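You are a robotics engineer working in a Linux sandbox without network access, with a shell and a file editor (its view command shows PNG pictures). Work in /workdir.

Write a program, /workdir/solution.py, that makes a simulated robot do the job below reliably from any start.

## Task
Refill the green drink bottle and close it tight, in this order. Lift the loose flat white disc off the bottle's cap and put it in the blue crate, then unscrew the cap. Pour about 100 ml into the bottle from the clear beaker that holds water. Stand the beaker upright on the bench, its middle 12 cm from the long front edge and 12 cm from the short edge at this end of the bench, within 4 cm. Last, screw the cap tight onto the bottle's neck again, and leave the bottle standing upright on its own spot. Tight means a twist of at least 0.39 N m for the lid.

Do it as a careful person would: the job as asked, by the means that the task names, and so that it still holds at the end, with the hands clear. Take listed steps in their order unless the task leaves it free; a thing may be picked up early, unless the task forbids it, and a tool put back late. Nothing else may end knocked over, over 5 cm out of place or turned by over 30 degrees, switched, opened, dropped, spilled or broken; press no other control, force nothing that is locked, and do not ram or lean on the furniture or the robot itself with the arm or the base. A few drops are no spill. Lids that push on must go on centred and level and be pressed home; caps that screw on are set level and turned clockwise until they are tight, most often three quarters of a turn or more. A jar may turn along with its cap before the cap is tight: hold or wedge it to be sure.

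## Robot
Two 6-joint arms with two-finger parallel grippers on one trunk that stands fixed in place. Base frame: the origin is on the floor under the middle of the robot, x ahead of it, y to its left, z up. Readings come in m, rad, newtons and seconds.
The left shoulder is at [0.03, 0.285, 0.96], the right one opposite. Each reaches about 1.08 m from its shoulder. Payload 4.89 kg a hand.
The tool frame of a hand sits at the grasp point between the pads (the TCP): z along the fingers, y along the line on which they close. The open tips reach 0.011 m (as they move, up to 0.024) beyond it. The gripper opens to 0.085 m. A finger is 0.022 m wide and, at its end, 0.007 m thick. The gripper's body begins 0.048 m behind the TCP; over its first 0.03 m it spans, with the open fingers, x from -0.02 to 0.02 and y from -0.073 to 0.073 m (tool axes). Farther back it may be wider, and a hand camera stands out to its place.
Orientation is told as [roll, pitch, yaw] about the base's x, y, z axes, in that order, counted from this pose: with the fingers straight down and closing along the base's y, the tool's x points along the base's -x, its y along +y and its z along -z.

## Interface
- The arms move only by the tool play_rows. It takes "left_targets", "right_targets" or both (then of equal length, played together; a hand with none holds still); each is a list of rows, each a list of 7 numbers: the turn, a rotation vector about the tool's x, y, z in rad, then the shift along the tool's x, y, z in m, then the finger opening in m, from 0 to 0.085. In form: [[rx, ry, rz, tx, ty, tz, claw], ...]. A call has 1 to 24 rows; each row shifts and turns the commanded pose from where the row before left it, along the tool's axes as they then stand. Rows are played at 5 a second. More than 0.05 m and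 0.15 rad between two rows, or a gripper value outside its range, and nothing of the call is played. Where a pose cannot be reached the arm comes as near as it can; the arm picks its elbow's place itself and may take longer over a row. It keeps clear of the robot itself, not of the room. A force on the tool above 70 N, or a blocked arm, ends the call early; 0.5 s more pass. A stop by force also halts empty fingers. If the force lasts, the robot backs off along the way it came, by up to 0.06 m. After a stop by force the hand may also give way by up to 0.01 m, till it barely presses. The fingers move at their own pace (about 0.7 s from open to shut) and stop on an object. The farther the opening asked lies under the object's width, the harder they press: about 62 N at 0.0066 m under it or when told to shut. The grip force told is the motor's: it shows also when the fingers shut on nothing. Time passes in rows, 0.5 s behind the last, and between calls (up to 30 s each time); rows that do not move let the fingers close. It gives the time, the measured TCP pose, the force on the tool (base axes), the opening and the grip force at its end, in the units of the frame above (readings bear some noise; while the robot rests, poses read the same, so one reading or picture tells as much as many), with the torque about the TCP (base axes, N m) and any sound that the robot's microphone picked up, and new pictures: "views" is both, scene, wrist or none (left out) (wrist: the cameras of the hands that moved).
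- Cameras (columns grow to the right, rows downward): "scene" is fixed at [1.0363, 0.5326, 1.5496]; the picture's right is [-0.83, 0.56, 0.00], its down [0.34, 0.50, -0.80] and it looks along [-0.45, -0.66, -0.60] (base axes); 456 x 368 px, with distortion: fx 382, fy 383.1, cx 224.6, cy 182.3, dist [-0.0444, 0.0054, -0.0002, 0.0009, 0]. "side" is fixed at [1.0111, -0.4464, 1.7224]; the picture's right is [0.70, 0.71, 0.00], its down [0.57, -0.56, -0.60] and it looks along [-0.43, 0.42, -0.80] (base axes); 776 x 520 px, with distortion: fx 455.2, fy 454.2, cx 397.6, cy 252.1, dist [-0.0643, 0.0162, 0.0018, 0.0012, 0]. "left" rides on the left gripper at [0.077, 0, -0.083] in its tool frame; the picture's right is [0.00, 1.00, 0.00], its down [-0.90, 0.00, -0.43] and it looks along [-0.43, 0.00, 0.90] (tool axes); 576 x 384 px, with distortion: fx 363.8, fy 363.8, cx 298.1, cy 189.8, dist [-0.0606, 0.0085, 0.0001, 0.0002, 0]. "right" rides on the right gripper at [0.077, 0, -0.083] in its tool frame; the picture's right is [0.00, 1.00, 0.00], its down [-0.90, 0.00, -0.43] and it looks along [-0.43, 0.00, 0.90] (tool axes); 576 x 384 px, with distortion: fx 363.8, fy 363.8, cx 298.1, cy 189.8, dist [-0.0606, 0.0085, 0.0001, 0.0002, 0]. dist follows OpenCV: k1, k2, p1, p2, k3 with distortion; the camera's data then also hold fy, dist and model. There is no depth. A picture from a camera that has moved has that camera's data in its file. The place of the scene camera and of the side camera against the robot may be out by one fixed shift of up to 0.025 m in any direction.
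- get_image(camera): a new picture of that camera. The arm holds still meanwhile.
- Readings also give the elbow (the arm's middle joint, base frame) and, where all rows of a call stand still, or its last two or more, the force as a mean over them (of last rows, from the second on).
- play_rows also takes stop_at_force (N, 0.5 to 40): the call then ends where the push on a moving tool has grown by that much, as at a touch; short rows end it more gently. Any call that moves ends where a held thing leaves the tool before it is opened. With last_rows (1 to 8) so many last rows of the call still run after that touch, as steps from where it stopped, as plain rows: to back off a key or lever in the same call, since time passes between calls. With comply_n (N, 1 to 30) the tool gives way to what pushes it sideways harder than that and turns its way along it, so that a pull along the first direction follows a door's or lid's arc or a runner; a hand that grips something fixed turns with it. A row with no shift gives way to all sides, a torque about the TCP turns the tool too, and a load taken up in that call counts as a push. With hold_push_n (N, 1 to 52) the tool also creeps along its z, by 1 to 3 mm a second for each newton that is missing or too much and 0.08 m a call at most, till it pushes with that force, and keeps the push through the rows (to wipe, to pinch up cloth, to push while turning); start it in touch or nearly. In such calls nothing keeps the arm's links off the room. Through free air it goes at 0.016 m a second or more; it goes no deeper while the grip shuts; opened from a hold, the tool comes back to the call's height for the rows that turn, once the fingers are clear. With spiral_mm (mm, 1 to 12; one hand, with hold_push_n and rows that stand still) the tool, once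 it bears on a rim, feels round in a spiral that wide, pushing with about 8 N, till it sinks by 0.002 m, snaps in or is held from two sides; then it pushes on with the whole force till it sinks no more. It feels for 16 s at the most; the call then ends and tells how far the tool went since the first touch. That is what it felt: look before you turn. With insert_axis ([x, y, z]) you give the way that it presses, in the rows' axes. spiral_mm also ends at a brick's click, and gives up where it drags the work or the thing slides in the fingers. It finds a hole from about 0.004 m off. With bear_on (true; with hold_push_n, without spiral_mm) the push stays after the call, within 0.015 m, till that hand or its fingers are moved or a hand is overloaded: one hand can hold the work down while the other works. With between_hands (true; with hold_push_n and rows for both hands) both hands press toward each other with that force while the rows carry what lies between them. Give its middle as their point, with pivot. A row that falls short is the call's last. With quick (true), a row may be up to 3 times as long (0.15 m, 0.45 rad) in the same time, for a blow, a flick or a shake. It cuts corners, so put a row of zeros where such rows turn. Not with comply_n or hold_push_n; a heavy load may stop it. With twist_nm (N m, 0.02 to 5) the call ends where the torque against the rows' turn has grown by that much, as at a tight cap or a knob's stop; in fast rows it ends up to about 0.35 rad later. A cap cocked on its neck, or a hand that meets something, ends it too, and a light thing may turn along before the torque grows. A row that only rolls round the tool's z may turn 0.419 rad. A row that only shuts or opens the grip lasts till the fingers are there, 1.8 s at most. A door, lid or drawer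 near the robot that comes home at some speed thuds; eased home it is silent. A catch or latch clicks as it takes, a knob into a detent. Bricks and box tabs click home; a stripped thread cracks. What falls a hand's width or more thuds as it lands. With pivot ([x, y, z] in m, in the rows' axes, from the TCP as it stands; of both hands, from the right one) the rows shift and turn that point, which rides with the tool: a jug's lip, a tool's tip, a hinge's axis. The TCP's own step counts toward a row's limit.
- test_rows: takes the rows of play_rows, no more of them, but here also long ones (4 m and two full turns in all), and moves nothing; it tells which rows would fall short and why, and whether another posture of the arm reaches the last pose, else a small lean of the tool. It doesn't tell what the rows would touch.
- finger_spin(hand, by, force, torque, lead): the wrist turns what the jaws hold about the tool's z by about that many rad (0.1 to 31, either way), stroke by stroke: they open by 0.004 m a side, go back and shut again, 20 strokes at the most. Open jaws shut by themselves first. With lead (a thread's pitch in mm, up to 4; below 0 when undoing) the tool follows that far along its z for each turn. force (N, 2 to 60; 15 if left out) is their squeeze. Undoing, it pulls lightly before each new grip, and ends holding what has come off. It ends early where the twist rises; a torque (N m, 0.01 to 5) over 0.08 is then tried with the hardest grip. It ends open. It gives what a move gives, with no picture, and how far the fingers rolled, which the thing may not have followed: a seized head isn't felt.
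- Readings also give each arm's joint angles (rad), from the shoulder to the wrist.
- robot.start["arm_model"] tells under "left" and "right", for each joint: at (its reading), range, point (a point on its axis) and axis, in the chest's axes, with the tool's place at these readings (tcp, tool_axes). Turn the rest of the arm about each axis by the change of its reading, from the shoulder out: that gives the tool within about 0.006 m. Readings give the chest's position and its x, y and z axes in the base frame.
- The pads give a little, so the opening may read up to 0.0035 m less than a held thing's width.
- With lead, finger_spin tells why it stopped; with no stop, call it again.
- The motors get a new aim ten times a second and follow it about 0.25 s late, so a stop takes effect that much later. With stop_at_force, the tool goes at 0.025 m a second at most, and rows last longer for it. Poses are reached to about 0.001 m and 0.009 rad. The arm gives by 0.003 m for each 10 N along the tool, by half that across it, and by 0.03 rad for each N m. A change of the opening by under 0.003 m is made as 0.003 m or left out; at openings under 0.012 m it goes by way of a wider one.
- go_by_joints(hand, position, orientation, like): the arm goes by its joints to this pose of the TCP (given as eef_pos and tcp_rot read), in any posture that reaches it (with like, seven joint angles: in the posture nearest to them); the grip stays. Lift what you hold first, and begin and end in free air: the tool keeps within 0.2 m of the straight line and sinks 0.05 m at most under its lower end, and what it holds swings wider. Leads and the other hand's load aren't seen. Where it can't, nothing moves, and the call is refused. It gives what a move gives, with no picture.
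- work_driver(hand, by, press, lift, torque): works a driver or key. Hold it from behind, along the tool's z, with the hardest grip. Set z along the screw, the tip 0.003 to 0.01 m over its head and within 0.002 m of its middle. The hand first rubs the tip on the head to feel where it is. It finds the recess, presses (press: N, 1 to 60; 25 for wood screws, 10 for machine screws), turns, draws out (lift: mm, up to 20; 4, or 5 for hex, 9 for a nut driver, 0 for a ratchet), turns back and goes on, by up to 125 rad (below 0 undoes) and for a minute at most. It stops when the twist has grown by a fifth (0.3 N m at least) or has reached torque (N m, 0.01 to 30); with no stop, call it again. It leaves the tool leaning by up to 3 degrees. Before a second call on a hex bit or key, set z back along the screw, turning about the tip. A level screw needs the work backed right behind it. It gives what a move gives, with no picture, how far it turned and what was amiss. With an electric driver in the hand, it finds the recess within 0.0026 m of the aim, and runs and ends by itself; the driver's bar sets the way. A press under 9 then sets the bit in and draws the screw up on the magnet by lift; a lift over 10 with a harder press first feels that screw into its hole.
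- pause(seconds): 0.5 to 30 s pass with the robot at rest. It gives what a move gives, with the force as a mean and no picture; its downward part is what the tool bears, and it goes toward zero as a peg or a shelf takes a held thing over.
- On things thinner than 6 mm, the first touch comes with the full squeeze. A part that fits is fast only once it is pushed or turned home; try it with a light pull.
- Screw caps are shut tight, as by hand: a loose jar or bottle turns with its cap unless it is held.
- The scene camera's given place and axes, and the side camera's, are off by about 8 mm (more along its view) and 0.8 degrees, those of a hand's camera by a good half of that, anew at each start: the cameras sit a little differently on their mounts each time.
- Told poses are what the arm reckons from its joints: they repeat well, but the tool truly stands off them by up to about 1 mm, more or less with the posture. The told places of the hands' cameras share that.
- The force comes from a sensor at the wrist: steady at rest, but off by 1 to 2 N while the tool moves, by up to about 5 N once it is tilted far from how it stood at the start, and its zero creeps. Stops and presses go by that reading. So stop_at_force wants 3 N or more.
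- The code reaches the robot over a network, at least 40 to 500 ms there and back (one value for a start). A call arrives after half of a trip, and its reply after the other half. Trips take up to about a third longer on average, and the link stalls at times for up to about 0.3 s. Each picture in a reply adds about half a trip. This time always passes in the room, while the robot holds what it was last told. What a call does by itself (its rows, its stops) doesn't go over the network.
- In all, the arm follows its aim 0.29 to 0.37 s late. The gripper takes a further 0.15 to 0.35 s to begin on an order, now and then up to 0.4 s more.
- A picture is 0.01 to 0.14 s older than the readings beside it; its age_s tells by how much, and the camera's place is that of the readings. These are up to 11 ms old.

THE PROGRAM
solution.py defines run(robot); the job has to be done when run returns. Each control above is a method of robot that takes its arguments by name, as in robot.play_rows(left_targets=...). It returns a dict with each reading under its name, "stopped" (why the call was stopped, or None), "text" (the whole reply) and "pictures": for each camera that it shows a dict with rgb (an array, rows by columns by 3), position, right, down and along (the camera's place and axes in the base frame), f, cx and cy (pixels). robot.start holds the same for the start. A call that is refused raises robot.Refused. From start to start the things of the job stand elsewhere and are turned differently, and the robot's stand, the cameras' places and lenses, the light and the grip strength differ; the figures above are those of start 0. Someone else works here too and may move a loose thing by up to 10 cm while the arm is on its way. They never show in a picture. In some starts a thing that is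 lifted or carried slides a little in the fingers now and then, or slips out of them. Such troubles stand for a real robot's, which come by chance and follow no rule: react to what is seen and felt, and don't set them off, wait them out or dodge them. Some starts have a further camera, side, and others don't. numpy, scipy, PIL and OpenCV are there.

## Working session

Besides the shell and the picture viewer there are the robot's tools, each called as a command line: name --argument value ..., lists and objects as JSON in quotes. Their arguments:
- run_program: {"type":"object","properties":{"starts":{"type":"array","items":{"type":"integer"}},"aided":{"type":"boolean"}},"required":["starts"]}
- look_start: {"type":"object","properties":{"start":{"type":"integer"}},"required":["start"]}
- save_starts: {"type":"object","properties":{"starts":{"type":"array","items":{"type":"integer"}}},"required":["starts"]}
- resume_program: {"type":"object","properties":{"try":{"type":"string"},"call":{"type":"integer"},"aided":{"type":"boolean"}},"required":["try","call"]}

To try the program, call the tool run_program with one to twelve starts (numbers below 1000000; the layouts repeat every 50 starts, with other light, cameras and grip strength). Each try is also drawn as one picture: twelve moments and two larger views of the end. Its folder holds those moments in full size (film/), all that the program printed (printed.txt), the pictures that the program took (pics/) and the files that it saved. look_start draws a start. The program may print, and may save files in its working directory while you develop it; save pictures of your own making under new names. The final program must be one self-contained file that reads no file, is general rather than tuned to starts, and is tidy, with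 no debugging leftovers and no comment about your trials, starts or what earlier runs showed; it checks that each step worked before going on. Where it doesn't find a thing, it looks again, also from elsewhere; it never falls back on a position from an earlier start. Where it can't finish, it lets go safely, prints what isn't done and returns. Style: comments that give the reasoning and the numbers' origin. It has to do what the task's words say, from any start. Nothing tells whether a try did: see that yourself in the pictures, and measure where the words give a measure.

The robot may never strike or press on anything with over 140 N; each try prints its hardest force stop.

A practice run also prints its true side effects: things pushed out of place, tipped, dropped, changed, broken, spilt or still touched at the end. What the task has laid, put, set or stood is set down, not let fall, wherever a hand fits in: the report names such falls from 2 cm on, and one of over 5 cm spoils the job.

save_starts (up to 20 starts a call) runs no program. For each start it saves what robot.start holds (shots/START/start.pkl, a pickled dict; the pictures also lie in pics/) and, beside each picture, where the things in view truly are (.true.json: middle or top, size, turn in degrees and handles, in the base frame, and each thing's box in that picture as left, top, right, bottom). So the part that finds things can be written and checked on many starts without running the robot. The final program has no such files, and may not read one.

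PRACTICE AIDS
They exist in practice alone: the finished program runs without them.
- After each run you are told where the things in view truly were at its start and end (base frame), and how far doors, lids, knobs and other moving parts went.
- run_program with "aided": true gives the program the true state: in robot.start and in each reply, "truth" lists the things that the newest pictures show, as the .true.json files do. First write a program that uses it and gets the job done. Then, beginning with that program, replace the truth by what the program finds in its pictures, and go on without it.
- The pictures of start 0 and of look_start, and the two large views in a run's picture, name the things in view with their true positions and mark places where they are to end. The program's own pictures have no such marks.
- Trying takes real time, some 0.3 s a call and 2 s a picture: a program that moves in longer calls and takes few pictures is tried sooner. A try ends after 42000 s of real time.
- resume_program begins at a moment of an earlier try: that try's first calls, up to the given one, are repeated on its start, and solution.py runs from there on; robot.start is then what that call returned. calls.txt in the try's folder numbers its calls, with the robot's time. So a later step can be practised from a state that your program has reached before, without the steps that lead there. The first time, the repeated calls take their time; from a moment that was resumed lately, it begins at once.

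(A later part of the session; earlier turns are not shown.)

run_program --starts '[0,1,2,3,4,5,6,7,8,9,10,12]' --aided true

```text
start 0: the program ran to its end; ended at 272 s after 145 calls; force stops 0; side effects: none; picture: runs/018_start0/film.png
truly, at the start (base frame, m): plastic lid middle [0.96, -0.115, 1.014], turned -90.0 degrees; sample crate middle [0.715, -0.178, 0.83], turned -11.0 degrees; drink bottle middle [0.96, -0.115, 0.892], turned -35.0 degrees; beaker middle [0.79, 0.188, 0.841], turned 167.0 degrees; lab bench middle [1.027, -1.615, 0.39], turned -90.0 degrees
truly, at the end (base frame, m): plastic lid middle [0.734, -0.24, 0.789], turned -125.0 degrees; sample crate middle [0.715, -0.178, 0.83], turned -11.0 degrees; drink bottle middle [0.955, -0.119, 0.892], turned -42.0 degrees; beaker middle [0.661, 0.15, 0.841], turned 163.0 degrees; lab bench middle [1.027, -1.615, 0.39], turned -90.0 degrees; lid middle [0.955, -0.119, 1.0], turned 35.0 degrees; sample bag middle [0.771, -0.113, 0.836], turned 79.0 degrees; sample bag middle [0.751, -0.097, 0.842], turned 79.0 degrees; sample bag middle [0.738, -0.1, 0.837], turned 79.0 degrees; sample bag middle [0.714, -0.101, 0.845], turned 79.0 degrees; sample bag middle [0.703, -0.087, 0.841], turned 79.0 degrees; sample bag middle [0.679, -0.088, 0.848], turned 79.0 degrees; sample bag middle [0.665, -0.091, 0.845], turned 79.0 degrees; sample cup middle [1.095, -0.21, 0.825], turned -90.0 degrees; cotton wad middle [1.093, -0.148, 0.824]; lid middle [1.102, -0.297, 0.86], turned -90.0 degrees
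.6  0.5 14.8] tilt 2 yaw 36.0 gap 0.0551 0.1
  IN cap screwed 208.6 [-30.7  -0.6  13.5] tilt 2 yaw -42.0 gap 0.0583 25.0
M0 [-0.07, -0.01, 0.0] [-0.24, 0.33, 0.0]
  STOP 251.1 stopped in row 4 (left hand): the torque grew by the amount asked; the commanded pose is now the measured one [0.0, -0.5, -0.1]
M1 [-0.01, -0.04, 0.25] [-0.28, 0.29, -0.31] 61.5772824116109
  IN cap tried 251.1 [ 1.6 -0.1 15.7] tilt 2 yaw 35.0 gap 0.0375 61.7
  IN cap tried 208.6 [-30.9   0.2  13. ] tilt 2 yaw -42.0 gap 0.0583 25.0
  SHORT right 260.9 [ 0.9553 -0.1183  1.0739] [-3.0256 -5.827  -1.0541] 0.019320715864387068
  IN bottle over home 260.9 [-29.2  -0.2  13. ] tilt 2 yaw -42.0 gap 0.0581 20.7
bottle down [ 0.0004 -0.0002  0.0009]
{'name': 'drink bottle', 'centre': [0.955, -0.119, 0.892], 'size': [0.064, 0.064, 0.225], 'yaw': -42.0, 'tilt': 0, 'foot_top_z': [0.78, 1.005]} {'name': 'lid', 'centre': [0.955, -0.118, 1.0], 'size': [0.038, 0.038, 0.016], 'yaw': 35.0, 'tilt': 0, 'foot_top_z': [0.992, 1.008]}

start 1: the program ran to its end; ended at 288 s after 146 calls; force stops 0; side effects: none; picture: runs/018_start1/film.png
truly, at the start (base frame, m): plastic lid middle [0.91, -0.015, 1.014], turned -90.0 degrees; sample crate middle [0.708, -0.042, 0.83], turned 0.0 degrees; drink bottle middle [0.91, -0.015, 0.892], turned -35.0 degrees; beaker middle [0.782, 0.301, 0.841], turned -141.0 degrees; lab bench middle [0.977, -1.515, 0.39], turned -90.0 degrees
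truly, at the end (base frame, m): plastic lid middle [0.738, -0.101, 0.789], turned -115.0 degrees; sample crate middle [0.708, -0.042, 0.83], turned 0.0 degrees; drink bottle middle [0.905, -0.019, 0.892], turned -39.0 degrees; beaker middle [0.61, 0.25, 0.841], turned -147.0 degrees; lab bench middle [0.977, -1.515, 0.39], turned -90.0 degrees; lid middle [0.788, -0.074, 0.792], turned 155.0 degrees; sample bag middle [0.759, 0.029, 0.834], turned 90.0 degrees; sample bag middle [0.737, 0.046, 0.837], turned 90.0 degrees; sample bag middle [0.715, 0.039, 0.837], turned 90.0 degrees; sample bag middle [0.692, 0.033, 0.845], turned 90.0 degrees; sample bag middle [0.679, 0.045, 0.841], turned 90.0 degrees; sample bag middle [0.656, 0.039, 0.848], turned 90.0 degrees; sample bag middle [0.642, 0.033, 0.845], turned 90.0 degrees; sample cup middle [1.045, -0.11, 0.825], turned -90.0 degrees; cotton wad middle [1.043, -0.048, 0.824]; lid middle [1.052, -0.197, 0.86], turned -90.0 degrees
truly, parts that move: left gas strut turns from -40 (shut) to 25 (open) degrees: -0 at the start, -0 to -0 on the way, -0 at the end
 63.7
  IN cap started 202.7 [-30.8   0.3  15.9] tilt 3 yaw -39.0 gap 0.0589 18.3
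spin 245.9 None 7.994 4 [ 0.0033 -0.0002  0.0232]
spin 263.4 the grip shut on nothing 0.0 0 [ 0.0045 -0.0024  0.0326]
  IN cap screwed 263.4 [-123.4 -229.6  393.8] tilt 0 yaw 155.0 gap 0.0 48.6
  IN cap screwed 202.7 [-34.6   0.3  17.2] tilt 4 yaw -39.0 gap 0.0589 18.3
M0 [0.01, 0.02, -0.01] [-0.1, 0.17, 0.05]
M1 [0.01, -0.18, -0.02] [-0.09, 0.16, 0.07] 97.38611352271992
  IN cap tried 269.7 [-174.4 -193.1  394.1] tilt 0 yaw 155.0 gap 0.0198 0.0
  IN cap tried 202.7 [-34.6   0.3  17.2] tilt 4 yaw -39.0 gap 0.0589 18.3
  IN bottle over home 278.7 [-32.8   0.5  16.6] tilt 3 yaw -39.0 gap 0.0582 17.7
bottle down [0.0003 0.0005 0.0054]
{'name': 'drink bottle', 'centre': [0.906, -0.02, 0.893], 'size': [0.064, 0.064, 0.225], 'yaw': -39.0, 'tilt': 1, 'foot_top_z': [0.78, 1.005]} {'name': 'lid', 'centre': [0.788, -0.074, 0.792], 'size': [0.038, 0.038, 0.016], 'yaw': 155.0, 'tilt': 0, 'foot_top_z': [0.784, 0.8]}

start 2: the program ran to its end; ended at 283 s after 145 calls; force stops 0; side effects: none; picture: runs/018_start2/film.png
truly, at the start (base frame, m): plastic lid middle [0.86, -0.065, 1.014], turned -90.0 degrees; sample crate middle [0.635, -0.129, 0.83], turned 174.0 degrees; drink bottle middle [0.86, -0.065, 0.892], turned -35.0 degrees; beaker middle [0.534, 0.281, 0.841], turned 175.0 degrees; lab bench middle [0.927, -1.565, 0.39], turned -90.0 degrees
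truly, at the end (base frame, m): plastic lid middle [0.669, -0.074, 0.789], turned -120.0 degrees; sample crate middle [0.635, -0.129, 0.83], turned 174.0 degrees; drink bottle middle [0.855, -0.068, 0.892], turned -42.0 degrees; beaker middle [0.559, 0.2, 0.841], turned 170.0 degrees; lab bench middle [0.927, -1.565, 0.39], turned -90.0 degrees; lid middle [0.855, -0.067, 1.0], turned 160.0 degrees; sample bag middle [0.693, -0.211, 0.845], turned -96.0 degrees; sample bag middle [0.679, -0.215, 0.848], turned -96.0 degrees; sample bag middle [0.644, -0.205, 0.845], turned -96.0 degrees; sample bag middle [0.656, -0.219, 0.841], turned -96.0 degrees; sample bag middle [0.62, -0.209, 0.837], turned -96.0 degrees; sample bag middle [0.607, -0.214, 0.842], turned -96.0 degrees; sample bag middle [0.586, -0.199, 0.836], turned -96.0 degrees; sample cup middle [0.995, -0.16, 0.825], turned -90.0 degrees; cotton wad middle [0.993, -0.098, 0.824]; lid middle [1.002, -0.247, 0.86], turned -90.0 degrees
[ 2.2 -0.4 22.1] tilt 2 yaw 161.0 gap 0.0552 0.1
  IN cap screwed 207.7 [-30.5   0.5  12.8] tilt 2 yaw -41.0 gap 0.0588 21.1
M0 [-0.11, 0.0, 0.0] [-0.15, 0.19, -0.11]
  STOP 263.8 stopped in row 4 (left hand): the torque grew by the amount asked; the commanded pose is now the measured one [-0.2, 0.2, -0.3]
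M1 [-0.1, -0.03, 0.26] [-0.11, 0.12, -0.4] 65.18892211821891
  IN cap tried 263.8 [ 1.7  0.2 22.3] tilt 2 yaw 160.0 gap 0.0372 49.7
  IN cap tried 207.7 [-30.5   0.5  12.8] tilt 2 yaw -42.0 gap 0.0588 21.1
  SHORT right 272.7 [ 0.8553 -0.0683  1.0739] [-3.7256 -5.327  -1.5541] 0.02154311554988278
  IN bottle over home 272.7 [-29.    0.8  12.1] tilt 2 yaw -42.0 gap 0.0583 19.1
bottle down [0.0008 0.0007 0.0003]
{'name': 'drink bottle', 'centre': [0.855, -0.07, 0.892], 'size': [0.064, 0.064, 0.225], 'yaw': -42.0, 'tilt': 1, 'foot_top_z': [0.78, 1.005]} {'name': 'lid', 'centre': [0.855, -0.071, 1.0], 'size': [0.038, 0.038, 0.016], 'yaw': 160.0, 'tilt': 1, 'foot_top_z': [0.992, 1.008]}

start 3: the program ran to its end; ended at 345 s after 158 calls; force stops 0; side effects: none; picture: runs/018_start3/film.png
truly, at the start (base frame, m): plastic lid middle [0.91, -0.065, 1.014], turned -90.0 degrees; sample crate middle [0.628, -0.158, 0.83], turned -94.0 degrees; drink bottle middle [0.91, -0.065, 0.892], turned -35.0 degrees; beaker middle [0.6, 0.057, 0.841], turned -100.0 degrees; lab bench middle [0.977, -1.565, 0.39], turned -90.0 degrees
truly, at the end (base frame, m): plastic lid middle [0.574, -0.124, 0.789], turned -28.0 degrees; sample crate middle [0.628, -0.158, 0.83], turned -94.0 degrees; drink bottle middle [0.909, -0.065, 0.892], turned -43.0 degrees; beaker middle [0.609, 0.2, 0.841], turned -105.0 degrees; lab bench middle [0.977, -1.565, 0.39], turned -90.0 degrees; lid middle [0.909, -0.065, 1.0], turned 69.0 degrees; sample bag middle [0.713, -0.111, 0.848], turned -4.0 degrees; sample bag middle [0.717, -0.135, 0.841], turned -4.0 degrees; sample bag middle [0.704, -0.147, 0.845], turned -4.0 degrees; sample bag middle [0.708, -0.097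, 0.845], turned -4.0 degrees; sample bag middle [0.713, -0.183, 0.842], turned -4.0 degrees; sample bag middle [0.708, -0.171, 0.837], turned -4.0 degrees; sample bag middle [0.7, -0.205, 0.836], turned -4.0 degrees; cotton wad middle [1.043, -0.098, 0.824]; sample cup middle [1.045, -0.16, 0.825], turned -90.0 degrees; lid middle [1.052, -0.247, 0.86], turned -90.0 degrees
2.3  0.  12.9] tilt 0 yaw 70.0 gap 0.0544 0.1
  IN cap screwed 256.1 [-30.4  -1.   14.2] tilt 0 yaw -41.0 gap 0.058 37.1
M0 [0.07, 0.19, 0.0] [-0.01, -0.19, -0.24]
  STOP 319.8 stopped in row 4 (left hand): the torque grew by the amount asked; the commanded pose is now the measured one [1.9, -1.1, 0.3]
M1 [0.04, 0.21, 0.31] [-0.06, -0.19, -0.53] 133.31578119902827
  IN cap tried 319.8 [ 2.3  0.4 13. ] tilt 0 yaw 70.0 gap 0.0367 58.0
  IN cap tried 256.1 [-31.3   0.4  14.8] tilt 0 yaw -42.0 gap 0.058 37.1
  SHORT right 331.7 [ 0.9053 -0.0683  1.0739] [-3.3256 -7.027  -2.1541] 0.015444183496263773
  IN bottle over home 331.7 [-29.8  -0.9  14.1] tilt 0 yaw -42.0 gap 0.0575 35.6
bottle down [ 0.0006 -0.      0.0009]
{'name': 'drink bottle', 'centre': [0.909, -0.065, 0.892], 'size': [0.064, 0.064, 0.225], 'yaw': -43.0, 'tilt': 0, 'foot_top_z': [0.78, 1.005]} {'name': 'lid', 'centre': [0.909, -0.065, 1.0], 'size': [0.038, 0.038, 0.016], 'yaw': 69.0, 'tilt': 0, 'foot_top_z': [0.992, 1.008]}

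start 4: the program ran to its end; ended at 302 s after 171 calls; force stops 0; side effects: none; picture: runs/018_start4/film.png
truly, at the start (base frame, m): plastic lid middle [0.96, -0.064, 1.014], turned -90.0 degrees; sample crate middle [0.732, -0.109, 0.83], turned 11.0 degrees; drink bottle middle [0.96, -0.064, 0.892], turned -35.0 degrees; beaker middle [0.898, 0.252, 0.841], turned 12.0 degrees; lab bench middle [1.027, -1.565, 0.39], turned -90.0 degrees
truly, at the end (base frame, m): plastic lid middle [0.771, -0.16, 0.789], turned -102.0 degrees; sample crate middle [0.732, -0.109, 0.83], turned 11.0 degrees; drink bottle middle [0.963, -0.063, 0.892], turned -41.0 degrees; beaker middle [0.66, 0.2, 0.841], turned 68.0 degrees; lab bench middle [1.027, -1.565, 0.39], turned -90.0 degrees; lid middle [0.963, -0.063, 1.0], turned 20.0 degrees; sample bag middle [0.758, -0.027, 0.836], turned 101.0 degrees; sample bag middle [0.734, -0.02, 0.842], turned 101.0 degrees; sample bag middle [0.723, -0.028, 0.837], turned 101.0 degrees; sample bag middle [0.701, -0.039, 0.845], turned 101.0 degrees; sample bag middle [0.686, -0.029, 0.841], turned 101.0 degrees; sample bag middle [0.665, -0.04, 0.848], turned 101.0 degrees; sample bag middle [0.652, -0.048, 0.845], turned 101.0 degrees; cotton wad middle [1.093, -0.097, 0.824]; sample cup middle [1.095, -0.16, 0.825], turned -90.0 degrees; lid middle [1.102, -0.247, 0.86], turned -90.0 degrees
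-1.3 -0.1 11.8] tilt 0 yaw 21.0 gap 0.0548 0.0
  IN cap screwed 219.0 [-29.   -0.3  19.2] tilt 0 yaw -41.0 gap 0.0572 49.8
M0 [0.02, 0.02, 0.02] [0.26, -0.15, -0.06]
  STOP 280.4 stopped in row 4 (left hand): the torque grew by the amount asked; the commanded pose is now the measured one [-0.2, 0.0, -0.4]
M1 [-0.08, -0.08, 0.26] [0.24, -0.22, -0.26] 81.69211197060307
  IN cap tried 280.4 [-1.1 -0.2 12. ] tilt 0 yaw 20.0 gap 0.0372 49.9
  IN cap tried 219.0 [-29.2   0.5  18.6] tilt 0 yaw -41.0 gap 0.0572 49.8
  SHORT right 290.4 [ 0.9553 -0.0673  1.0739] [-2.8256 -6.627  -2.0541] 0.01492550906597985
  IN bottle over home 290.4 [-27.4   0.1  18.5] tilt 0 yaw -41.0 gap 0.0564 49.7
bottle down [0.0004 0.0002 0.0002]
{'name': 'drink bottle', 'centre': [0.963, -0.063, 0.892], 'size': [0.064, 0.064, 0.225], 'yaw': -41.0, 'tilt': 0, 'foot_top_z': [0.78, 1.005]} {'name': 'lid', 'centre': [0.963, -0.063, 1.0], 'size': [0.038, 0.038, 0.016], 'yaw': 20.0, 'tilt': 0, 'foot_top_z': [0.992, 1.008]}

start 5: the program ran to its end; ended at 281 s after 146 calls; force stops 0; side effects: none; picture: runs/018_start5/film.png
truly, at the start (base frame, m): plastic lid middle [0.91, -0.065, 1.014], turned -90.0 degrees; sample crate middle [0.623, -0.151, 0.83], turned -84.0 degrees; drink bottle middle [0.91, -0.065, 0.892], turned -35.0 degrees; beaker middle [0.832, 0.248, 0.841], turned -136.0 degrees; lab bench middle [0.977, -1.565, 0.39], turned -90.0 degrees
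truly, at the end (base frame, m): plastic lid middle [0.562, -0.128, 0.789], turned -18.0 degrees; sample crate middle [0.623, -0.151, 0.83], turned -84.0 degrees; drink bottle middle [0.913, -0.065, 0.892], turned -40.0 degrees; beaker middle [0.611, 0.2, 0.841], turned -140.0 degrees; lab bench middle [0.977, -1.565, 0.39], turned -90.0 degrees; lid middle [0.913, -0.065, 1.0], turned 75.0 degrees; sample bag middle [0.711, -0.16, 0.842], turned 6.0 degrees; sample bag middle [0.706, -0.112, 0.841], turned 6.0 degrees; sample bag middle [0.696, -0.127, 0.845], turned 6.0 degrees; sample bag middle [0.698, -0.09, 0.848], turned 6.0 degrees; sample bag middle [0.704, -0.149, 0.837], turned 6.0 degrees; sample bag middle [0.702, -0.184, 0.836], turned 6.0 degrees; sample bag middle [0.69, -0.077, 0.845], turned 6.0 degrees; sample cup middle [1.045, -0.16, 0.825], turned -90.0 degrees; cotton wad middle [1.043, -0.098, 0.824]; lid middle [1.052, -0.247, 0.86], turned -90.0 degrees
.8 [ 0.4 -0.8 14.8] tilt 0 yaw 76.0 gap 0.0554 0.0
  IN cap screwed 220.6 [-28.    0.1  17.7] tilt 0 yaw -39.0 gap 0.0569 38.0
M0 [0.0, 0.07, 0.01] [-0.1, 0.22, 0.15]
  STOP 255.3 stopped in row 4 (left hand): the torque grew by the amount asked; the commanded pose is now the measured one [0.9, 0.9, 0.1]
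M1 [-0.16, 0.12, 0.25] [-0.15, 0.27, -0.04] -78.79290807716538
  IN cap tried 255.3 [ 1.   0.3 14.9] tilt 0 yaw 75.0 gap 0.0374 61.7
  IN cap tried 220.6 [-27.9   1.5  17.9] tilt 0 yaw -39.0 gap 0.0569 38.0
  SHORT right 269.6 [ 0.9053 -0.0683  1.0739] [-3.0256 -7.027  -0.9541] 0.019105381406865133
  IN bottle over home 269.6 [-26.6   0.6  18. ] tilt 1 yaw -40.0 gap 0.0569 37.1
bottle down [0.0002 0.0002 0.    ]
{'name': 'drink bottle', 'centre': [0.913, -0.065, 0.892], 'size': [0.064, 0.064, 0.225], 'yaw': -40.0, 'tilt': 0, 'foot_top_z': [0.78, 1.005]} {'name': 'lid', 'centre': [0.913, -0.065, 1.0], 'size': [0.038, 0.038, 0.016], 'yaw': 75.0, 'tilt': 0, 'foot_top_z': [0.992, 1.008]}

start 6: the program ran to its end; ended at 333 s after 159 calls; force stops 0; side effects: none; picture: runs/018_start6/film.png
truly, at the start (base frame, m): plastic lid middle [0.86, -0.115, 1.014], turned -90.0 degrees; sample crate middle [0.617, -0.167, 0.83], turned -108.0 degrees; drink bottle middle [0.86, -0.115, 0.892], turned -35.0 degrees; beaker middle [0.609, 0.223, 0.841], turned 116.0 degrees; lab bench middle [0.927, -1.615, 0.39], turned -90.0 degrees; sample bag middle [0.675, -0.23, 0.836], turned -18.0 degrees; sample bag middle [0.694, -0.212, 0.842], turned -18.0 degrees; sample bag middle [0.693, -0.175, 0.845], turned -18.0 degrees; sample bag middle [0.692, -0.199, 0.837], turned -18.0 degrees; sample bag middle [0.71, -0.142, 0.848], turned -18.0 degrees; sample bag middle [0.709, -0.166, 0.841], turned -18.0 degrees; sample bag middle [0.709, -0.127, 0.845], turned -18.0 degrees
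truly, at the end (base frame, m): plastic lid middle [0.572, -0.123, 0.789], turned -42.0 degrees; sample crate middle [0.617, -0.167, 0.83], turned -108.0 degrees; drink bottle middle [0.861, -0.115, 0.892], turned -42.0 degrees; beaker middle [0.56, 0.15, 0.841], turned 111.0 degrees; lab bench middle [0.927, -1.615, 0.39], turned -90.0 degrees; lid middle [0.861, -0.115, 1.0], turned 71.0 degrees; sample bag middle [0.71, -0.142, 0.848], turned -18.0 degrees; sample bag middle [0.709, -0.166, 0.841], turned -18.0 degrees; sample bag middle [0.693, -0.175, 0.845], turned -18.0 degrees; sample bag middle [0.709, -0.127, 0.845], turned -18.0 degrees; sample bag middle [0.694, -0.212, 0.842], turned -18.0 degrees; sample bag middle [0.692, -0.199, 0.837], turned -18.0 degrees; sample bag middle [0.675, -0.23, 0.836], turned -18.0 degrees; sample cup middle [0.995, -0.21, 0.825], turned -90.0 degrees; cotton wad middle [0.993, -0.148, 0.824]; lid middle [1.002, -0.297, 0.86], turned -90.0 degrees
[-1.8  1.3 13.6] tilt 1 yaw 72.0 gap 0.0548 0.0
  IN cap screwed 245.3 [-29.5  -0.5  18.3] tilt 1 yaw -41.0 gap 0.056 51.4
M0 [0.06, 0.07, 0.03] [-0.08, 0.09, -0.25]
  STOP 307.8 stopped in row 4 (left hand): the torque grew by the amount asked; the commanded pose is now the measured one [0.5, -0.3, -0.5]
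M1 [0.01, 0.06, 0.32] [-0.14, 0.04, -0.55] 131.592725120998
  IN cap tried 307.8 [-0.9  0.3 13.5] tilt 1 yaw 71.0 gap 0.0372 55.4
  IN cap tried 245.3 [-29.7   0.3  17.7] tilt 1 yaw -41.0 gap 0.056 51.4
  SHORT right 319.6 [ 0.8553 -0.1183  1.0739] [-4.8256 -7.427  -3.2541] 0.026323535438568052
  IN bottle over home 319.6 [-27.5  -0.3  17.4] tilt 1 yaw -42.0 gap 0.0552 49.5
bottle down [-0.     -0.      0.0006]
{'name': 'drink bottle', 'centre': [0.861, -0.115, 0.892], 'size': [0.064, 0.064, 0.225], 'yaw': -42.0, 'tilt': 0, 'foot_top_z': [0.78, 1.005]} {'name': 'lid', 'centre': [0.861, -0.115, 1.0], 'size': [0.038, 0.038, 0.016], 'yaw': 71.0, 'tilt': 0, 'foot_top_z': [0.992, 1.008]}

start 7: the program ran to its end; ended at 307 s after 163 calls; force stops 0; side effects: none; picture: runs/018_start7/film.png
truly, at the start (base frame, m): plastic lid middle [0.91, -0.065, 1.014], turned -90.0 degrees; sample crate middle [0.688, -0.089, 0.83], turned -96.0 degrees; drink bottle middle [0.91, -0.065, 0.892], turned -35.0 degrees; beaker middle [0.861, 0.242, 0.841], turned -145.0 degrees; lab bench middle [0.977, -1.565, 0.39], turned -90.0 degrees
truly, at the end (base frame, m): plastic lid middle [0.633, -0.054, 0.789], turned -30.0 degrees; sample crate middle [0.688, -0.089, 0.83], turned -96.0 degrees; drink bottle middle [0.92, -0.056, 0.892], turned -40.0 degrees; beaker middle [0.61, 0.2, 0.841], turned -90.0 degrees; lab bench middle [0.977, -1.565, 0.39], turned -90.0 degrees; sample bag middle [0.773, -0.117, 0.842], turned -6.0 degrees; sample bag middle [0.764, -0.08, 0.845], turned -6.0 degrees; sample bag middle [0.768, -0.104, 0.837], turned -6.0 degrees; sample bag middle [0.758, -0.138, 0.836], turned -6.0 degrees; sample bag middle [0.778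, -0.068, 0.841], turned -6.0 degrees; sample bag middle [0.774, -0.045, 0.848], turned -6.0 degrees; sample bag middle [0.769, -0.031, 0.845], turned -6.0 degrees; sample cup middle [1.045, -0.16, 0.825], turned -90.0 degrees; cotton wad middle [1.043, -0.098, 0.824]; lid middle [1.052, -0.247, 0.86], turned -90.0 degrees; silica gel packet middle [0.854, -0.362, 0.783], turned -84.0 degrees
 started 255.1 [-7.7  5.8 28.4] tilt 59 yaw 62.0 gap 0.0221 6.2
  IN cap started 218.8 [-33.6   2.5  12.5] tilt 6 yaw -40.0 gap 0.0549 55.3
spin 279.1 the grip shut on nothing 3.84 2 [0.0089 0.0117 0.0234]
  IN cap screwed not seen
  IN cap screwed 218.8 [-32.6   2.2  18.8] tilt 7 yaw -40.0 gap 0.0549 55.3
M0 [0.07, -0.01, 0.01] [-0.03, 0.17, 0.34]
M1 [0.14, 0.03, 0.01] [-0.05, 0.17, 0.32] 89.3697464253561
  IN cap tried not seen
  IN cap tried 218.8 [-32.6   2.2  18.8] tilt 7 yaw -40.0 gap 0.0549 55.3
  SHORT right 295.9 [ 0.9053 -0.0683  1.0739] [ 0.9744 -1.027  -5.2541] 0.013083302046441323
  IN bottle over home 295.9 [-29.9   1.   16.6] tilt 7 yaw -40.0 gap 0.0549 55.8
bottle down [-0.0001 -0.0004  0.0037]
{'name': 'drink bottle', 'centre': [0.922, -0.056, 0.892], 'size': [0.064, 0.064, 0.225], 'yaw': -40.0, 'tilt': 0, 'foot_top_z': [0.78, 1.005]} {'name': 'lid', 'centre': [0.575, 0.108, 1.143], 'size': [0.038, 0.038, 0.016], 'yaw': 62.0, 'tilt': 59, 'foot_top_z': [1.119, 1.166]}

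start 8: the program ran to its end; ended at 309 s after 174 calls; force stops 0; side effects: none; picture: runs/018_start8/film.png
truly, at the start (base frame, m): plastic lid middle [0.96, -0.065, 1.014], turned -90.0 degrees; sample crate middle [0.721, -0.171, 0.83], turned -99.0 degrees; drink bottle middle [0.96, -0.065, 0.892], turned -35.0 degrees; beaker middle [0.783, 0.193, 0.841], turned -162.0 degrees; lab bench middle [1.027, -1.565, 0.39], turned -90.0 degrees
truly, at the end (base frame, m): plastic lid middle [0.669, -0.131, 0.789], turned -33.0 degrees; sample crate middle [0.721, -0.171, 0.83], turned -99.0 degrees; drink bottle middle [0.957, -0.067, 0.892], turned -41.0 degrees; beaker middle [0.664, 0.202, 0.841], turned -173.0 degrees; lab bench middle [1.027, -1.565, 0.39], turned -90.0 degrees; lid middle [0.957, -0.067, 1.0], turned 64.0 degrees; sample bag middle [0.81, -0.132, 0.848], turned -9.0 degrees; sample bag middle [0.806, -0.117, 0.845], turned -9.0 degrees; sample bag middle [0.812, -0.155, 0.841], turned -9.0 degrees; sample bag middle [0.798, -0.167, 0.845], turned -9.0 degrees; sample bag middle [0.804, -0.203, 0.842], turned -9.0 degrees; sample bag middle [0.8, -0.191, 0.837], turned -9.0 degrees; sample bag middle [0.789, -0.224, 0.836], turned -9.0 degrees; sample cup middle [1.095, -0.16, 0.825], turned -90.0 degrees; cotton wad middle [1.093, -0.098, 0.824]; lid middle [1.102, -0.247, 0.86], turned -90.0 degrees
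[1.7 0.6 6. ] tilt 0 yaw 65.0 gap 0.0544 0.0
  IN cap screwed 234.6 [-31.8  -0.2  12.4] tilt 0 yaw -41.0 gap 0.0576 32.5
M0 [-0.02, 0.12, 0.0] [0.34, -0.42, -0.08]
  STOP 288.4 stopped in row 4 (left hand): the torque grew by the amount asked; the commanded pose is now the measured one [0.6, 0.7, 0.0]
M1 [-0.11, 0.06, 0.23] [0.32, -0.51, -0.27] 131.71293176280443
  IN cap tried 288.4 [ 1.3 -0.5  6.1] tilt 0 yaw 64.0 gap 0.0368 56.9
  IN cap tried 234.6 [-32.    0.7  11.9] tilt 0 yaw -41.0 gap 0.0576 32.5
  SHORT right 298.3 [ 0.9553 -0.0683  1.0739] [-3.0256 -7.727  -0.6541] 0.016329561242434676
  IN bottle over home 298.3 [-31.    0.1  12.1] tilt 0 yaw -41.0 gap 0.0576 33.1
bottle down [-0.0001  0.0004  0.0014]
{'name': 'drink bottle', 'centre': [0.957, -0.067, 0.892], 'size': [0.064, 0.064, 0.225], 'yaw': -41.0, 'tilt': 0, 'foot_top_z': [0.78, 1.005]} {'name': 'lid', 'centre': [0.957, -0.067, 1.0], 'size': [0.038, 0.038, 0.016], 'yaw': 64.0, 'tilt': 0, 'foot_top_z': [0.992, 1.008]}

start 9: the program ran to its end; ended at 260 s after 145 calls; force stops 0; side effects: drink/cap on the floor; picture: runs/018_start9/film.png
truly, at the start (base frame, m): plastic lid middle [0.91, -0.115, 1.014], turned -90.0 degrees; sample crate middle [0.671, -0.221, 0.83], turned -99.0 degrees; drink bottle middle [0.91, -0.115, 0.892], turned -35.0 degrees; beaker middle [0.623, -0.007, 0.841], turned -180.0 degrees; lab bench middle [0.977, -1.615, 0.39], turned -90.0 degrees
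truly, at the end (base frame, m): plastic lid middle [0.618, -0.181, 0.789], turned -34.0 degrees; sample crate middle [0.671, -0.221, 0.83], turned -99.0 degrees; drink bottle middle [0.894, -0.128, 0.892], turned -40.0 degrees; beaker middle [0.609, 0.15, 0.841], turned 173.0 degrees; lab bench middle [0.977, -1.615, 0.39], turned -90.0 degrees; sample bag middle [0.759, -0.182, 0.848], turned -9.0 degrees; sample bag middle [0.755, -0.167, 0.845], turned -9.0 degrees; sample bag middle [0.762, -0.205, 0.841], turned -9.0 degrees; sample bag middle [0.748, -0.216, 0.845], turned -9.0 degrees; sample bag middle [0.754, -0.253, 0.842], turned -9.0 degrees; sample bag middle [0.75, -0.241, 0.837], turned -9.0 degrees; sample bag middle [0.739, -0.274, 0.836], turned -9.0 degrees; sample cup middle [1.045, -0.21, 0.825], turned -90.0 degrees; cotton wad middle [1.043, -0.148, 0.824]; lid middle [1.052, -0.297, 0.86], turned -90.0 degrees; silica gel packet middle [0.854, -0.412, 0.783], turned -84.0 degrees
 [0.5, 0.6, 6.3] M 0.01 -0.23
turn yaw -61 z 16.6 F [3.6, 3.5, 5.4] M 0.05 -0.32
  IN cap started 213.4 [ 0.4  0.5 14.6] tilt 1 yaw -175.0 gap 0.0376 52.7
  IN cap started 201.3 [-33.5  -0.3   9.1] tilt 6 yaw -40.0 gap 0.0557 45.3
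spin 233.9 the grip shut on nothing 1.92 2 [0.0017 0.0008 0.0182]
  IN cap screwed not seen
  IN cap screwed 201.3 [-34.5  -0.3   9.4] tilt 7 yaw -40.0 gap 0.0557 45.3
M0 [0.11, 0.03, 0.0] [-0.06, 0.0, -0.28]
M1 [0.03, 0.03, -0.01] [-0.03, -0.01, -0.25] 85.4736334184665
  IN cap tried not seen
  IN cap tried 201.3 [-34.5  -0.3   9.4] tilt 7 yaw -40.0 gap 0.0557 45.3
  IN bottle over home 249.8 [-32.1   0.4   8.5] tilt 7 yaw -40.0 gap 0.0557 45.0
bottle down [ 0.0007 -0.0007  0.0022]
{'name': 'drink bottle', 'centre': [0.894, -0.128, 0.892], 'size': [0.064, 0.064, 0.225], 'yaw': -40.0, 'tilt': 0, 'foot_top_z': [0.78, 1.005]} {'name': 'lid', 'centre': [0.576, 0.097, 1.153], 'size': [0.038, 0.038, 0.016], 'yaw': -175.0, 'tilt': 1, 'foot_top_z': [1.145, 1.162]}

start 10: the program ran to its end; ended at 359 s after 164 calls; force stops 0; side effects: none; picture: runs/018_start10/film.png
truly, at the start (base frame, m): plastic lid middle [0.91, -0.064, 1.014], turned -90.0 degrees; sample crate middle [0.641, -0.089, 0.83], turned -86.0 degrees; drink bottle middle [0.91, -0.064, 0.892], turned -35.0 degrees; beaker middle [0.583, 0.119, 0.841], turned -98.0 degrees; lab bench middle [0.977, -1.565, 0.39], turned -90.0 degrees
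truly, at the end (base frame, m): plastic lid middle [0.581, -0.064, 0.789], turned -19.0 degrees; sample crate middle [0.641, -0.089, 0.83], turned -86.0 degrees; drink bottle middle [0.909, -0.065, 0.892], turned -40.0 degrees; beaker middle [0.61, 0.2, 0.841], turned -103.0 degrees; lab bench middle [0.977, -1.565, 0.39], turned -90.0 degrees; lid middle [0.909, -0.065, 1.0], turned 24.0 degrees; sample bag middle [0.729, -0.102, 0.842], turned 4.0 degrees; sample bag middle [0.719, -0.126, 0.836], turned 4.0 degrees; sample bag middle [0.722, -0.091, 0.837], turned 4.0 degrees; sample bag middle [0.715, -0.068, 0.845], turned 4.0 degrees; sample bag middle [0.726, -0.054, 0.841], turned 4.0 degrees; sample bag middle [0.718, -0.031, 0.848], turned 4.0 degrees; sample bag middle [0.712, -0.018, 0.845], turned 4.0 degrees; cotton wad middle [1.043, -0.097, 0.824]; sample cup middle [1.045, -0.16, 0.825], turned -90.0 degrees; lid middle [1.052, -0.247, 0.86], turned -90.0 degrees
1 [-1.   1.5 12.2] tilt 1 yaw 25.0 gap 0.0548 0.0
  IN cap screwed 259.8 [-30.5  -0.5  15.8] tilt 1 yaw -39.0 gap 0.0572 32.4
M0 [0.07, -0.1, 0.01] [0.21, 0.18, 0.3]
  STOP 333.5 stopped in row 4 (left hand): the torque grew by the amount asked; the commanded pose is now the measured one [-0.4, 0.0, 0.5]
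M1 [0.01, -0.05, 0.12] [0.05, 0.18, 0.18] 93.60906115315245
  IN cap tried 333.5 [-0.7  0.9 12.4] tilt 1 yaw 24.0 gap 0.0373 50.6
  IN cap tried 259.8 [-30.7   0.3  15.2] tilt 1 yaw -40.0 gap 0.0572 32.4
  SHORT right 345.3 [ 0.9053 -0.0673  1.0739] [-2.7256 -5.627  -2.2541] 0.014277198379375753
  IN bottle over home 345.3 [-28.3  -0.8  15.3] tilt 1 yaw -40.0 gap 0.0567 30.9
bottle down [ 0.0002 -0.0002  0.001 ]
{'name': 'drink bottle', 'centre': [0.909, -0.065, 0.892], 'size': [0.064, 0.064, 0.225], 'yaw': -40.0, 'tilt': 0, 'foot_top_z': [0.78, 1.005]} {'name': 'lid', 'centre': [0.909, -0.065, 1.0], 'size': [0.038, 0.038, 0.016], 'yaw': 24.0, 'tilt': 0, 'foot_top_z': [0.992, 1.008]}

start 12: the program ran to its end; ended at 313 s after 145 calls; force stops 0; side effects: none; picture: runs/018_start12/film.png
truly, at the start (base frame, m): plastic lid middle [0.91, -0.015, 1.014], turned -90.0 degrees; sample crate middle [0.698, -0.092, 0.83], turned 178.0 degrees; drink bottle middle [0.91, -0.015, 0.892], turned -35.0 degrees; beaker middle [0.807, 0.315, 0.841], turned -110.0 degrees; lab bench middle [0.977, -1.515, 0.39], turned -90.0 degrees
truly, at the end (base frame, m): plastic lid middle [0.729, -0.034, 0.789], turned -116.0 degrees; sample crate middle [0.698, -0.092, 0.83], turned 178.0 degrees; drink bottle middle [0.908, -0.013, 0.892], turned -42.0 degrees; beaker middle [0.61, 0.25, 0.841], turned -114.0 degrees; lab bench middle [0.977, -1.515, 0.39], turned -90.0 degrees; lid middle [0.908, -0.013, 1.0], turned 165.0 degrees; sample bag middle [0.763, -0.169, 0.845], turned -92.0 degrees; sample bag middle [0.749, -0.174, 0.848], turned -92.0 degrees; sample bag middle [0.713, -0.167, 0.845], turned -92.0 degrees; sample bag middle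 [0.726, -0.18, 0.841], turned -92.0 degrees; sample bag middle [0.689, -0.173, 0.837], turned -92.0 degrees; sample bag middle [0.677, -0.179, 0.842], turned -92.0 degrees; sample bag middle [0.655, -0.166, 0.836], turned -92.0 degrees; cotton wad middle [1.043, -0.048, 0.824]; sample cup middle [1.045, -0.11, 0.825], turned -90.0 degrees; lid middle [1.052, -0.197, 0.86], turned -90.0 degrees
truly, parts that move: left gas strut turns from -40 (shut) to 25 (open) degrees: -0 at the start, -0 to -0 on the way, -0 at the end
 1.3 -0.5 19.6] tilt 1 yaw 166.0 gap 0.0551 0.0
  IN cap screwed 231.4 [-31.2  -2.3  15.6] tilt 1 yaw -41.0 gap 0.057 39.0
M0 [-0.02, -0.01, 0.0] [0.01, -0.02, 0.11]
  STOP 290.4 stopped in row 4 (left hand): the torque grew by the amount asked; the commanded pose is now the measured one [-0.3, -0.6, 0.0]
M1 [-0.03, -0.14, 0.16] [0.0, 0.01, -0.01] 67.43027568041535
  IN cap tried 290.4 [ 0.6  0.6 19.9] tilt 0 yaw 165.0 gap 0.0374 57.4
  IN cap tried 231.4 [-31.   -1.7  16.3] tilt 0 yaw -42.0 gap 0.057 39.0
  SHORT right 300.6 [ 0.9053 -0.0183  1.0739] [-2.3256 -6.327  -3.8541] 0.023097497437372088
  IN bottle over home 300.6 [-28.8  -2.   14.9] tilt 1 yaw -42.0 gap 0.0562 37.4
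bottle down [0.0001 0.0001 0.001 ]
{'name': 'drink bottle', 'centre': [0.908, -0.013, 0.892], 'size': [0.064, 0.064, 0.225], 'yaw': -42.0, 'tilt': 0, 'foot_top_z': [0.78, 1.005]} {'name': 'lid', 'centre': [0.908, -0.013, 1.0], 'size': [0.038, 0.038, 0.016], 'yaw': 165.0, 'tilt': 0, 'foot_top_z': [0.992, 1.008]}
```

```bash
cd /workdir; python3 - <<'E'
import re,glob,numpy as np
for s in (0,1,2,3,4,5,6,7,8,9,10,12):
    t=open(f'runs/018_start{s}/printed.txt').read().split('\n'); out=[]; last={}
    for l in t:
        if l.startswith('EXP') or 'DROP' in l or 'MOVED' in l or 'left the tool' in l: out.append(l.strip()[:110])
        m=re.match(r'\s+IN (.*?) ([\d.]+) \[(.*)\] tilt (\d+) yaw (\S+) gap (\S+) (\S+)',l)
        if m:
            tag=m[1]; v=np.array(m[3].split(),float); k='bottle' if v[0]<-15 and v[2]<30 else tag.split()[0]
            if 'screwed' in tag or 'tried' in tag or 'started' in tag: continue
            if k in last and 'gripped' not in tag and np.linalg.norm(v-last[k])>2.2: out.append(f'{tag}:{np.round(v-last[k],1)} t{m[4]}')
            last[k]=v
    print(s,' | '.join(out))
E
grep -E "^(turn|pressed|seated|spin|yaw|mouth)" runs/018_start4/printed.txt | cut -c1-120; grep -m1 "stopped'" runs/018_start4/printed.txt | cut -c1-300;  for s in 0 1 2 5 9 12; do echo $s; grep -E "^(turn|pressed|seated|spin|mouth)" runs/018_start$s/printed.txt | cut -c1-120 | tail -6; done
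```

```text
0 EXP 0 0.055 | bottle over home:[-1.7 -0.2 -4.1] t2
1 EXP 8 0.055 | bottle over home:[-4.2 -0.4  0.5] t3
2 EXP 4 0.055 | bottle over home:[-1.7  1.1 -4.1] t2
3 EXP 9 0.052 | bottle open:[2.2 0.6 0.2] t0 | bottle over home:[-1.1 -0.3 -1.9] t0
4 EXP 7 0.045 | bottle over home:[ 0.5 -0.1  2.6] t0
5 EXP 10 0.049
6 EXP 3 0.045
7 EXP 11 0.045 | bottle lifted:[-1.2 -0.3 -5.6] t3 | cap over spot:[-0.2  0.4 -2.7] t1 | bottle for cap:[-0.6 -1.  -3.6] t6 | STOP 255.1 stopped in row 4 (left hand): the held thing left the tool; the commanded pose is now the measured  | bottle over home:[1.4 1.  6.8] t7
8 EXP 5 0.052 | bottle work:[-2.  -0.8 -3.9] t0 | STOP 144.9 stopped in row 8 (left hand): the held thing left the tool; the commanded pose is now the measured  | DROP beaker hand [0.8116 0.164  0.9881] [0.8, 0.181, 0.841] 0 | beaker over goal:[-4.2 -0.1 -0.3] t4 | cap up:[-0.2 -0.1 -3.2] t0 | cap over mouth:[ 0.2 -0.2 -3.5] t0
9 EXP 2 0.049 | bottle lifted:[-2.7  0.3 -4.5] t4 | bottle open:[1.7 0.4 1.8] t4 | bottle for cap:[ 1.1  0.8 -2.9] t7
10 EXP 1 0.052
12 EXP 6 0.049
spin it has come off its thread and is still held -6.475 [0.5815 0.1011 1.169 ] 0.0368 -136.32894639597896
yaw -226.32894639597896 2.658
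mouth [0.581 0.1   1.15 ] 1
seated [ 0.0008 -0.0003  0.0213] [-0.4, 0.6, 0.5]
pressed yaw -260 z 19.9 F [0.3, 0.5, 5.9] M 0.01 0.01
turn yaw 70 z 17.3 F [0.0, 0.1, -0.3] M 0.0 -0.1
turn yaw 40 z 10.9 F [-0.7, 2.1, 3.2] M 0.04 -0.08
turn yaw 10 z 10.2 F [-0.4, 2.8, 5.4] M 0.03 -0.11
turn yaw -20 z 9.9 F [-0.7, 3.6, 5.0] M 0.06 -0.11
turn yaw -50 z 9.7 F [0.7, 4.0, 5.1] M 0.05 -0.08
turn yaw -81 z 9.5 F [-0.7, 4.3, 4.9] M 0.02 -0.11
turn yaw -110 z 9.2 F [-0.3, 4.2, 4.0] M 0.03 -0.15
turn yaw -140 z 8.3 F [0.1, 4.3, 6.6] M 0.04 -0.05
turn yaw 71 z 5.9 F [-0.7, -0.2, 0.2] M 0.05 0.0
turn yaw 62 z 5.8 F [-1.1, 0.5, -0.1] M 0.04 -0.02
turn yaw 53 z 5.7 F [-0.1, 0.3, 0.2] M 0.04 -0.01
turn yaw 44 z 5.6 F [-1.1, 0.9, -0.4] M 0.04 0.01
turn yaw 34 z 5.6 F [-0.5, 1.2, 0.1] M 0.04 -0.06
turn yaw 25 z 5.9 F [-1.9, 2.3, 0.3] M 0.11 -0.14
turn yaw 16 z 5.5 F [-1.3, 2.1, 0.2] M 0.35 -0.37
turn yaw 8 z 5.8 F [-1.2, 1.3, 0.2] M 0.61 -0.61
spin 275.2 the twist at the wrist rose to the torque asked for 0.14 2 [0.0007 0.0022 0.0058]
{'stopped': None, 'text': 'left hand would fall short: row 1, 2, 3 (row 1: joint 3 at its end (1 is at the shoulder); short by 0.024 m and 0.332 rad; no clear posture reaches the last pose from here; it does with the tool turned by [-0.367, -0.367, 0.0] rad about the base axes)', 'left hand would fa
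0
spin it has come off its thread and is still held -6.475 [0.5804 0.1007 1.169 ] 0.0367 -136.61622744702464
mouth [0.582 0.101 1.15 ] 0
seated [0.001  0.0002 0.0215] [0.4, -0.3, 0.6]
pressed yaw -260 z 19.9 F [0.1, 0.2, 6.6] M 0.0 -0.01
turn yaw -61 z 9.7 F [-1.9, 0.3, 4.8] M 0.04 -0.06
spin 246.2 the twist at the wrist rose to the torque asked for 2.304 4 [ 0.0002 -0.001   0.0088]
1
mouth [0.581 0.1   1.15 ] 1
seated [ 0.0007 -0.0015  0.0208] [0.5, -0.7, 0.4]
pressed yaw -260 z 18.9 F [0.4, -0.9, 6.1] M 0.01 0.11
turn yaw -60 z 18.7 F [-0.5, 2.3, 5.5] M 0.05 0.04
spin 245.9 None 7.994 4 [ 0.0033 -0.0002  0.0232]
spin 263.4 the grip shut on nothing 0.0 0 [ 0.0045 -0.0024  0.0326]
2
spin it has come off its thread and is still held -6.475 [0.582  0.1012 1.1703] 0.0372 -136.5595046778311
mouth [0.581 0.101 1.15 ] 1
seated [ 0.0007 -0.0005  0.0221] [0.2, 0.3, 0.9]
pressed yaw -260 z 20.4 F [0.3, 1.5, 5.2] M 0.01 -0.01
turn yaw -60 z 20.6 F [0.1, 1.9, 5.8] M 0.04 -0.2
spin 258.8 the twist at the wrist rose to the torque asked for 6.248 5 [ 0.0011 -0.0014  0.0161]
5
spin it has come off its thread and is still held -6.475 [0.5813 0.1019 1.1691] 0.0367 -136.89846649820097
mouth [0.582 0.101 1.15 ] 0
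seated [-0.0002  0.0006  0.0127] [1.1, 1.2, 1.0]
pressed yaw -260 z 11.3 F [-0.4, 0.8, 6.1] M -0.01 0.22
turn yaw -61 z 9.6 F [0.2, -0.1, 6.4] M 0.04 0.14
spin 249.8 the twist at the wrist rose to the torque asked for 1.082 3 [-0.0002  0.0001  0.0098]
9
spin it has come off its thread and is still held -6.475 [0.5849 0.1031 1.1678] 0.0371 -136.50014618252845
mouth [0.575 0.096 1.152] 7
seated [-0.0006 -0.0003  0.0179] [0.6, 1.0, 0.3]
pressed yaw -260 z 16.2 F [0.5, 0.6, 6.3] M 0.01 -0.23
turn yaw -61 z 16.6 F [3.6, 3.5, 5.4] M 0.05 -0.32
spin 233.9 the grip shut on nothing 1.92 2 [0.0017 0.0008 0.0182]
12
spin it has come off its thread and is still held -6.475 [0.5809 0.1032 1.1683] 0.0366 -137.47692461745723
mouth [0.58  0.102 1.15 ] 1
seated [ 0.0003 -0.0001  0.0211] [-0.3, 0.0, 0.8]
pressed yaw -260 z 19.3 F [0.1, -0.1, 6.7] M 0.0 0.11
turn yaw -60 z 19.7 F [-0.3, 1.4, 5.9] M 0.01 0.03
spin 284.5 the twist at the wrist rose to the torque asked for 6.301 5 [ 0.0001 -0.0011  0.0126]
```

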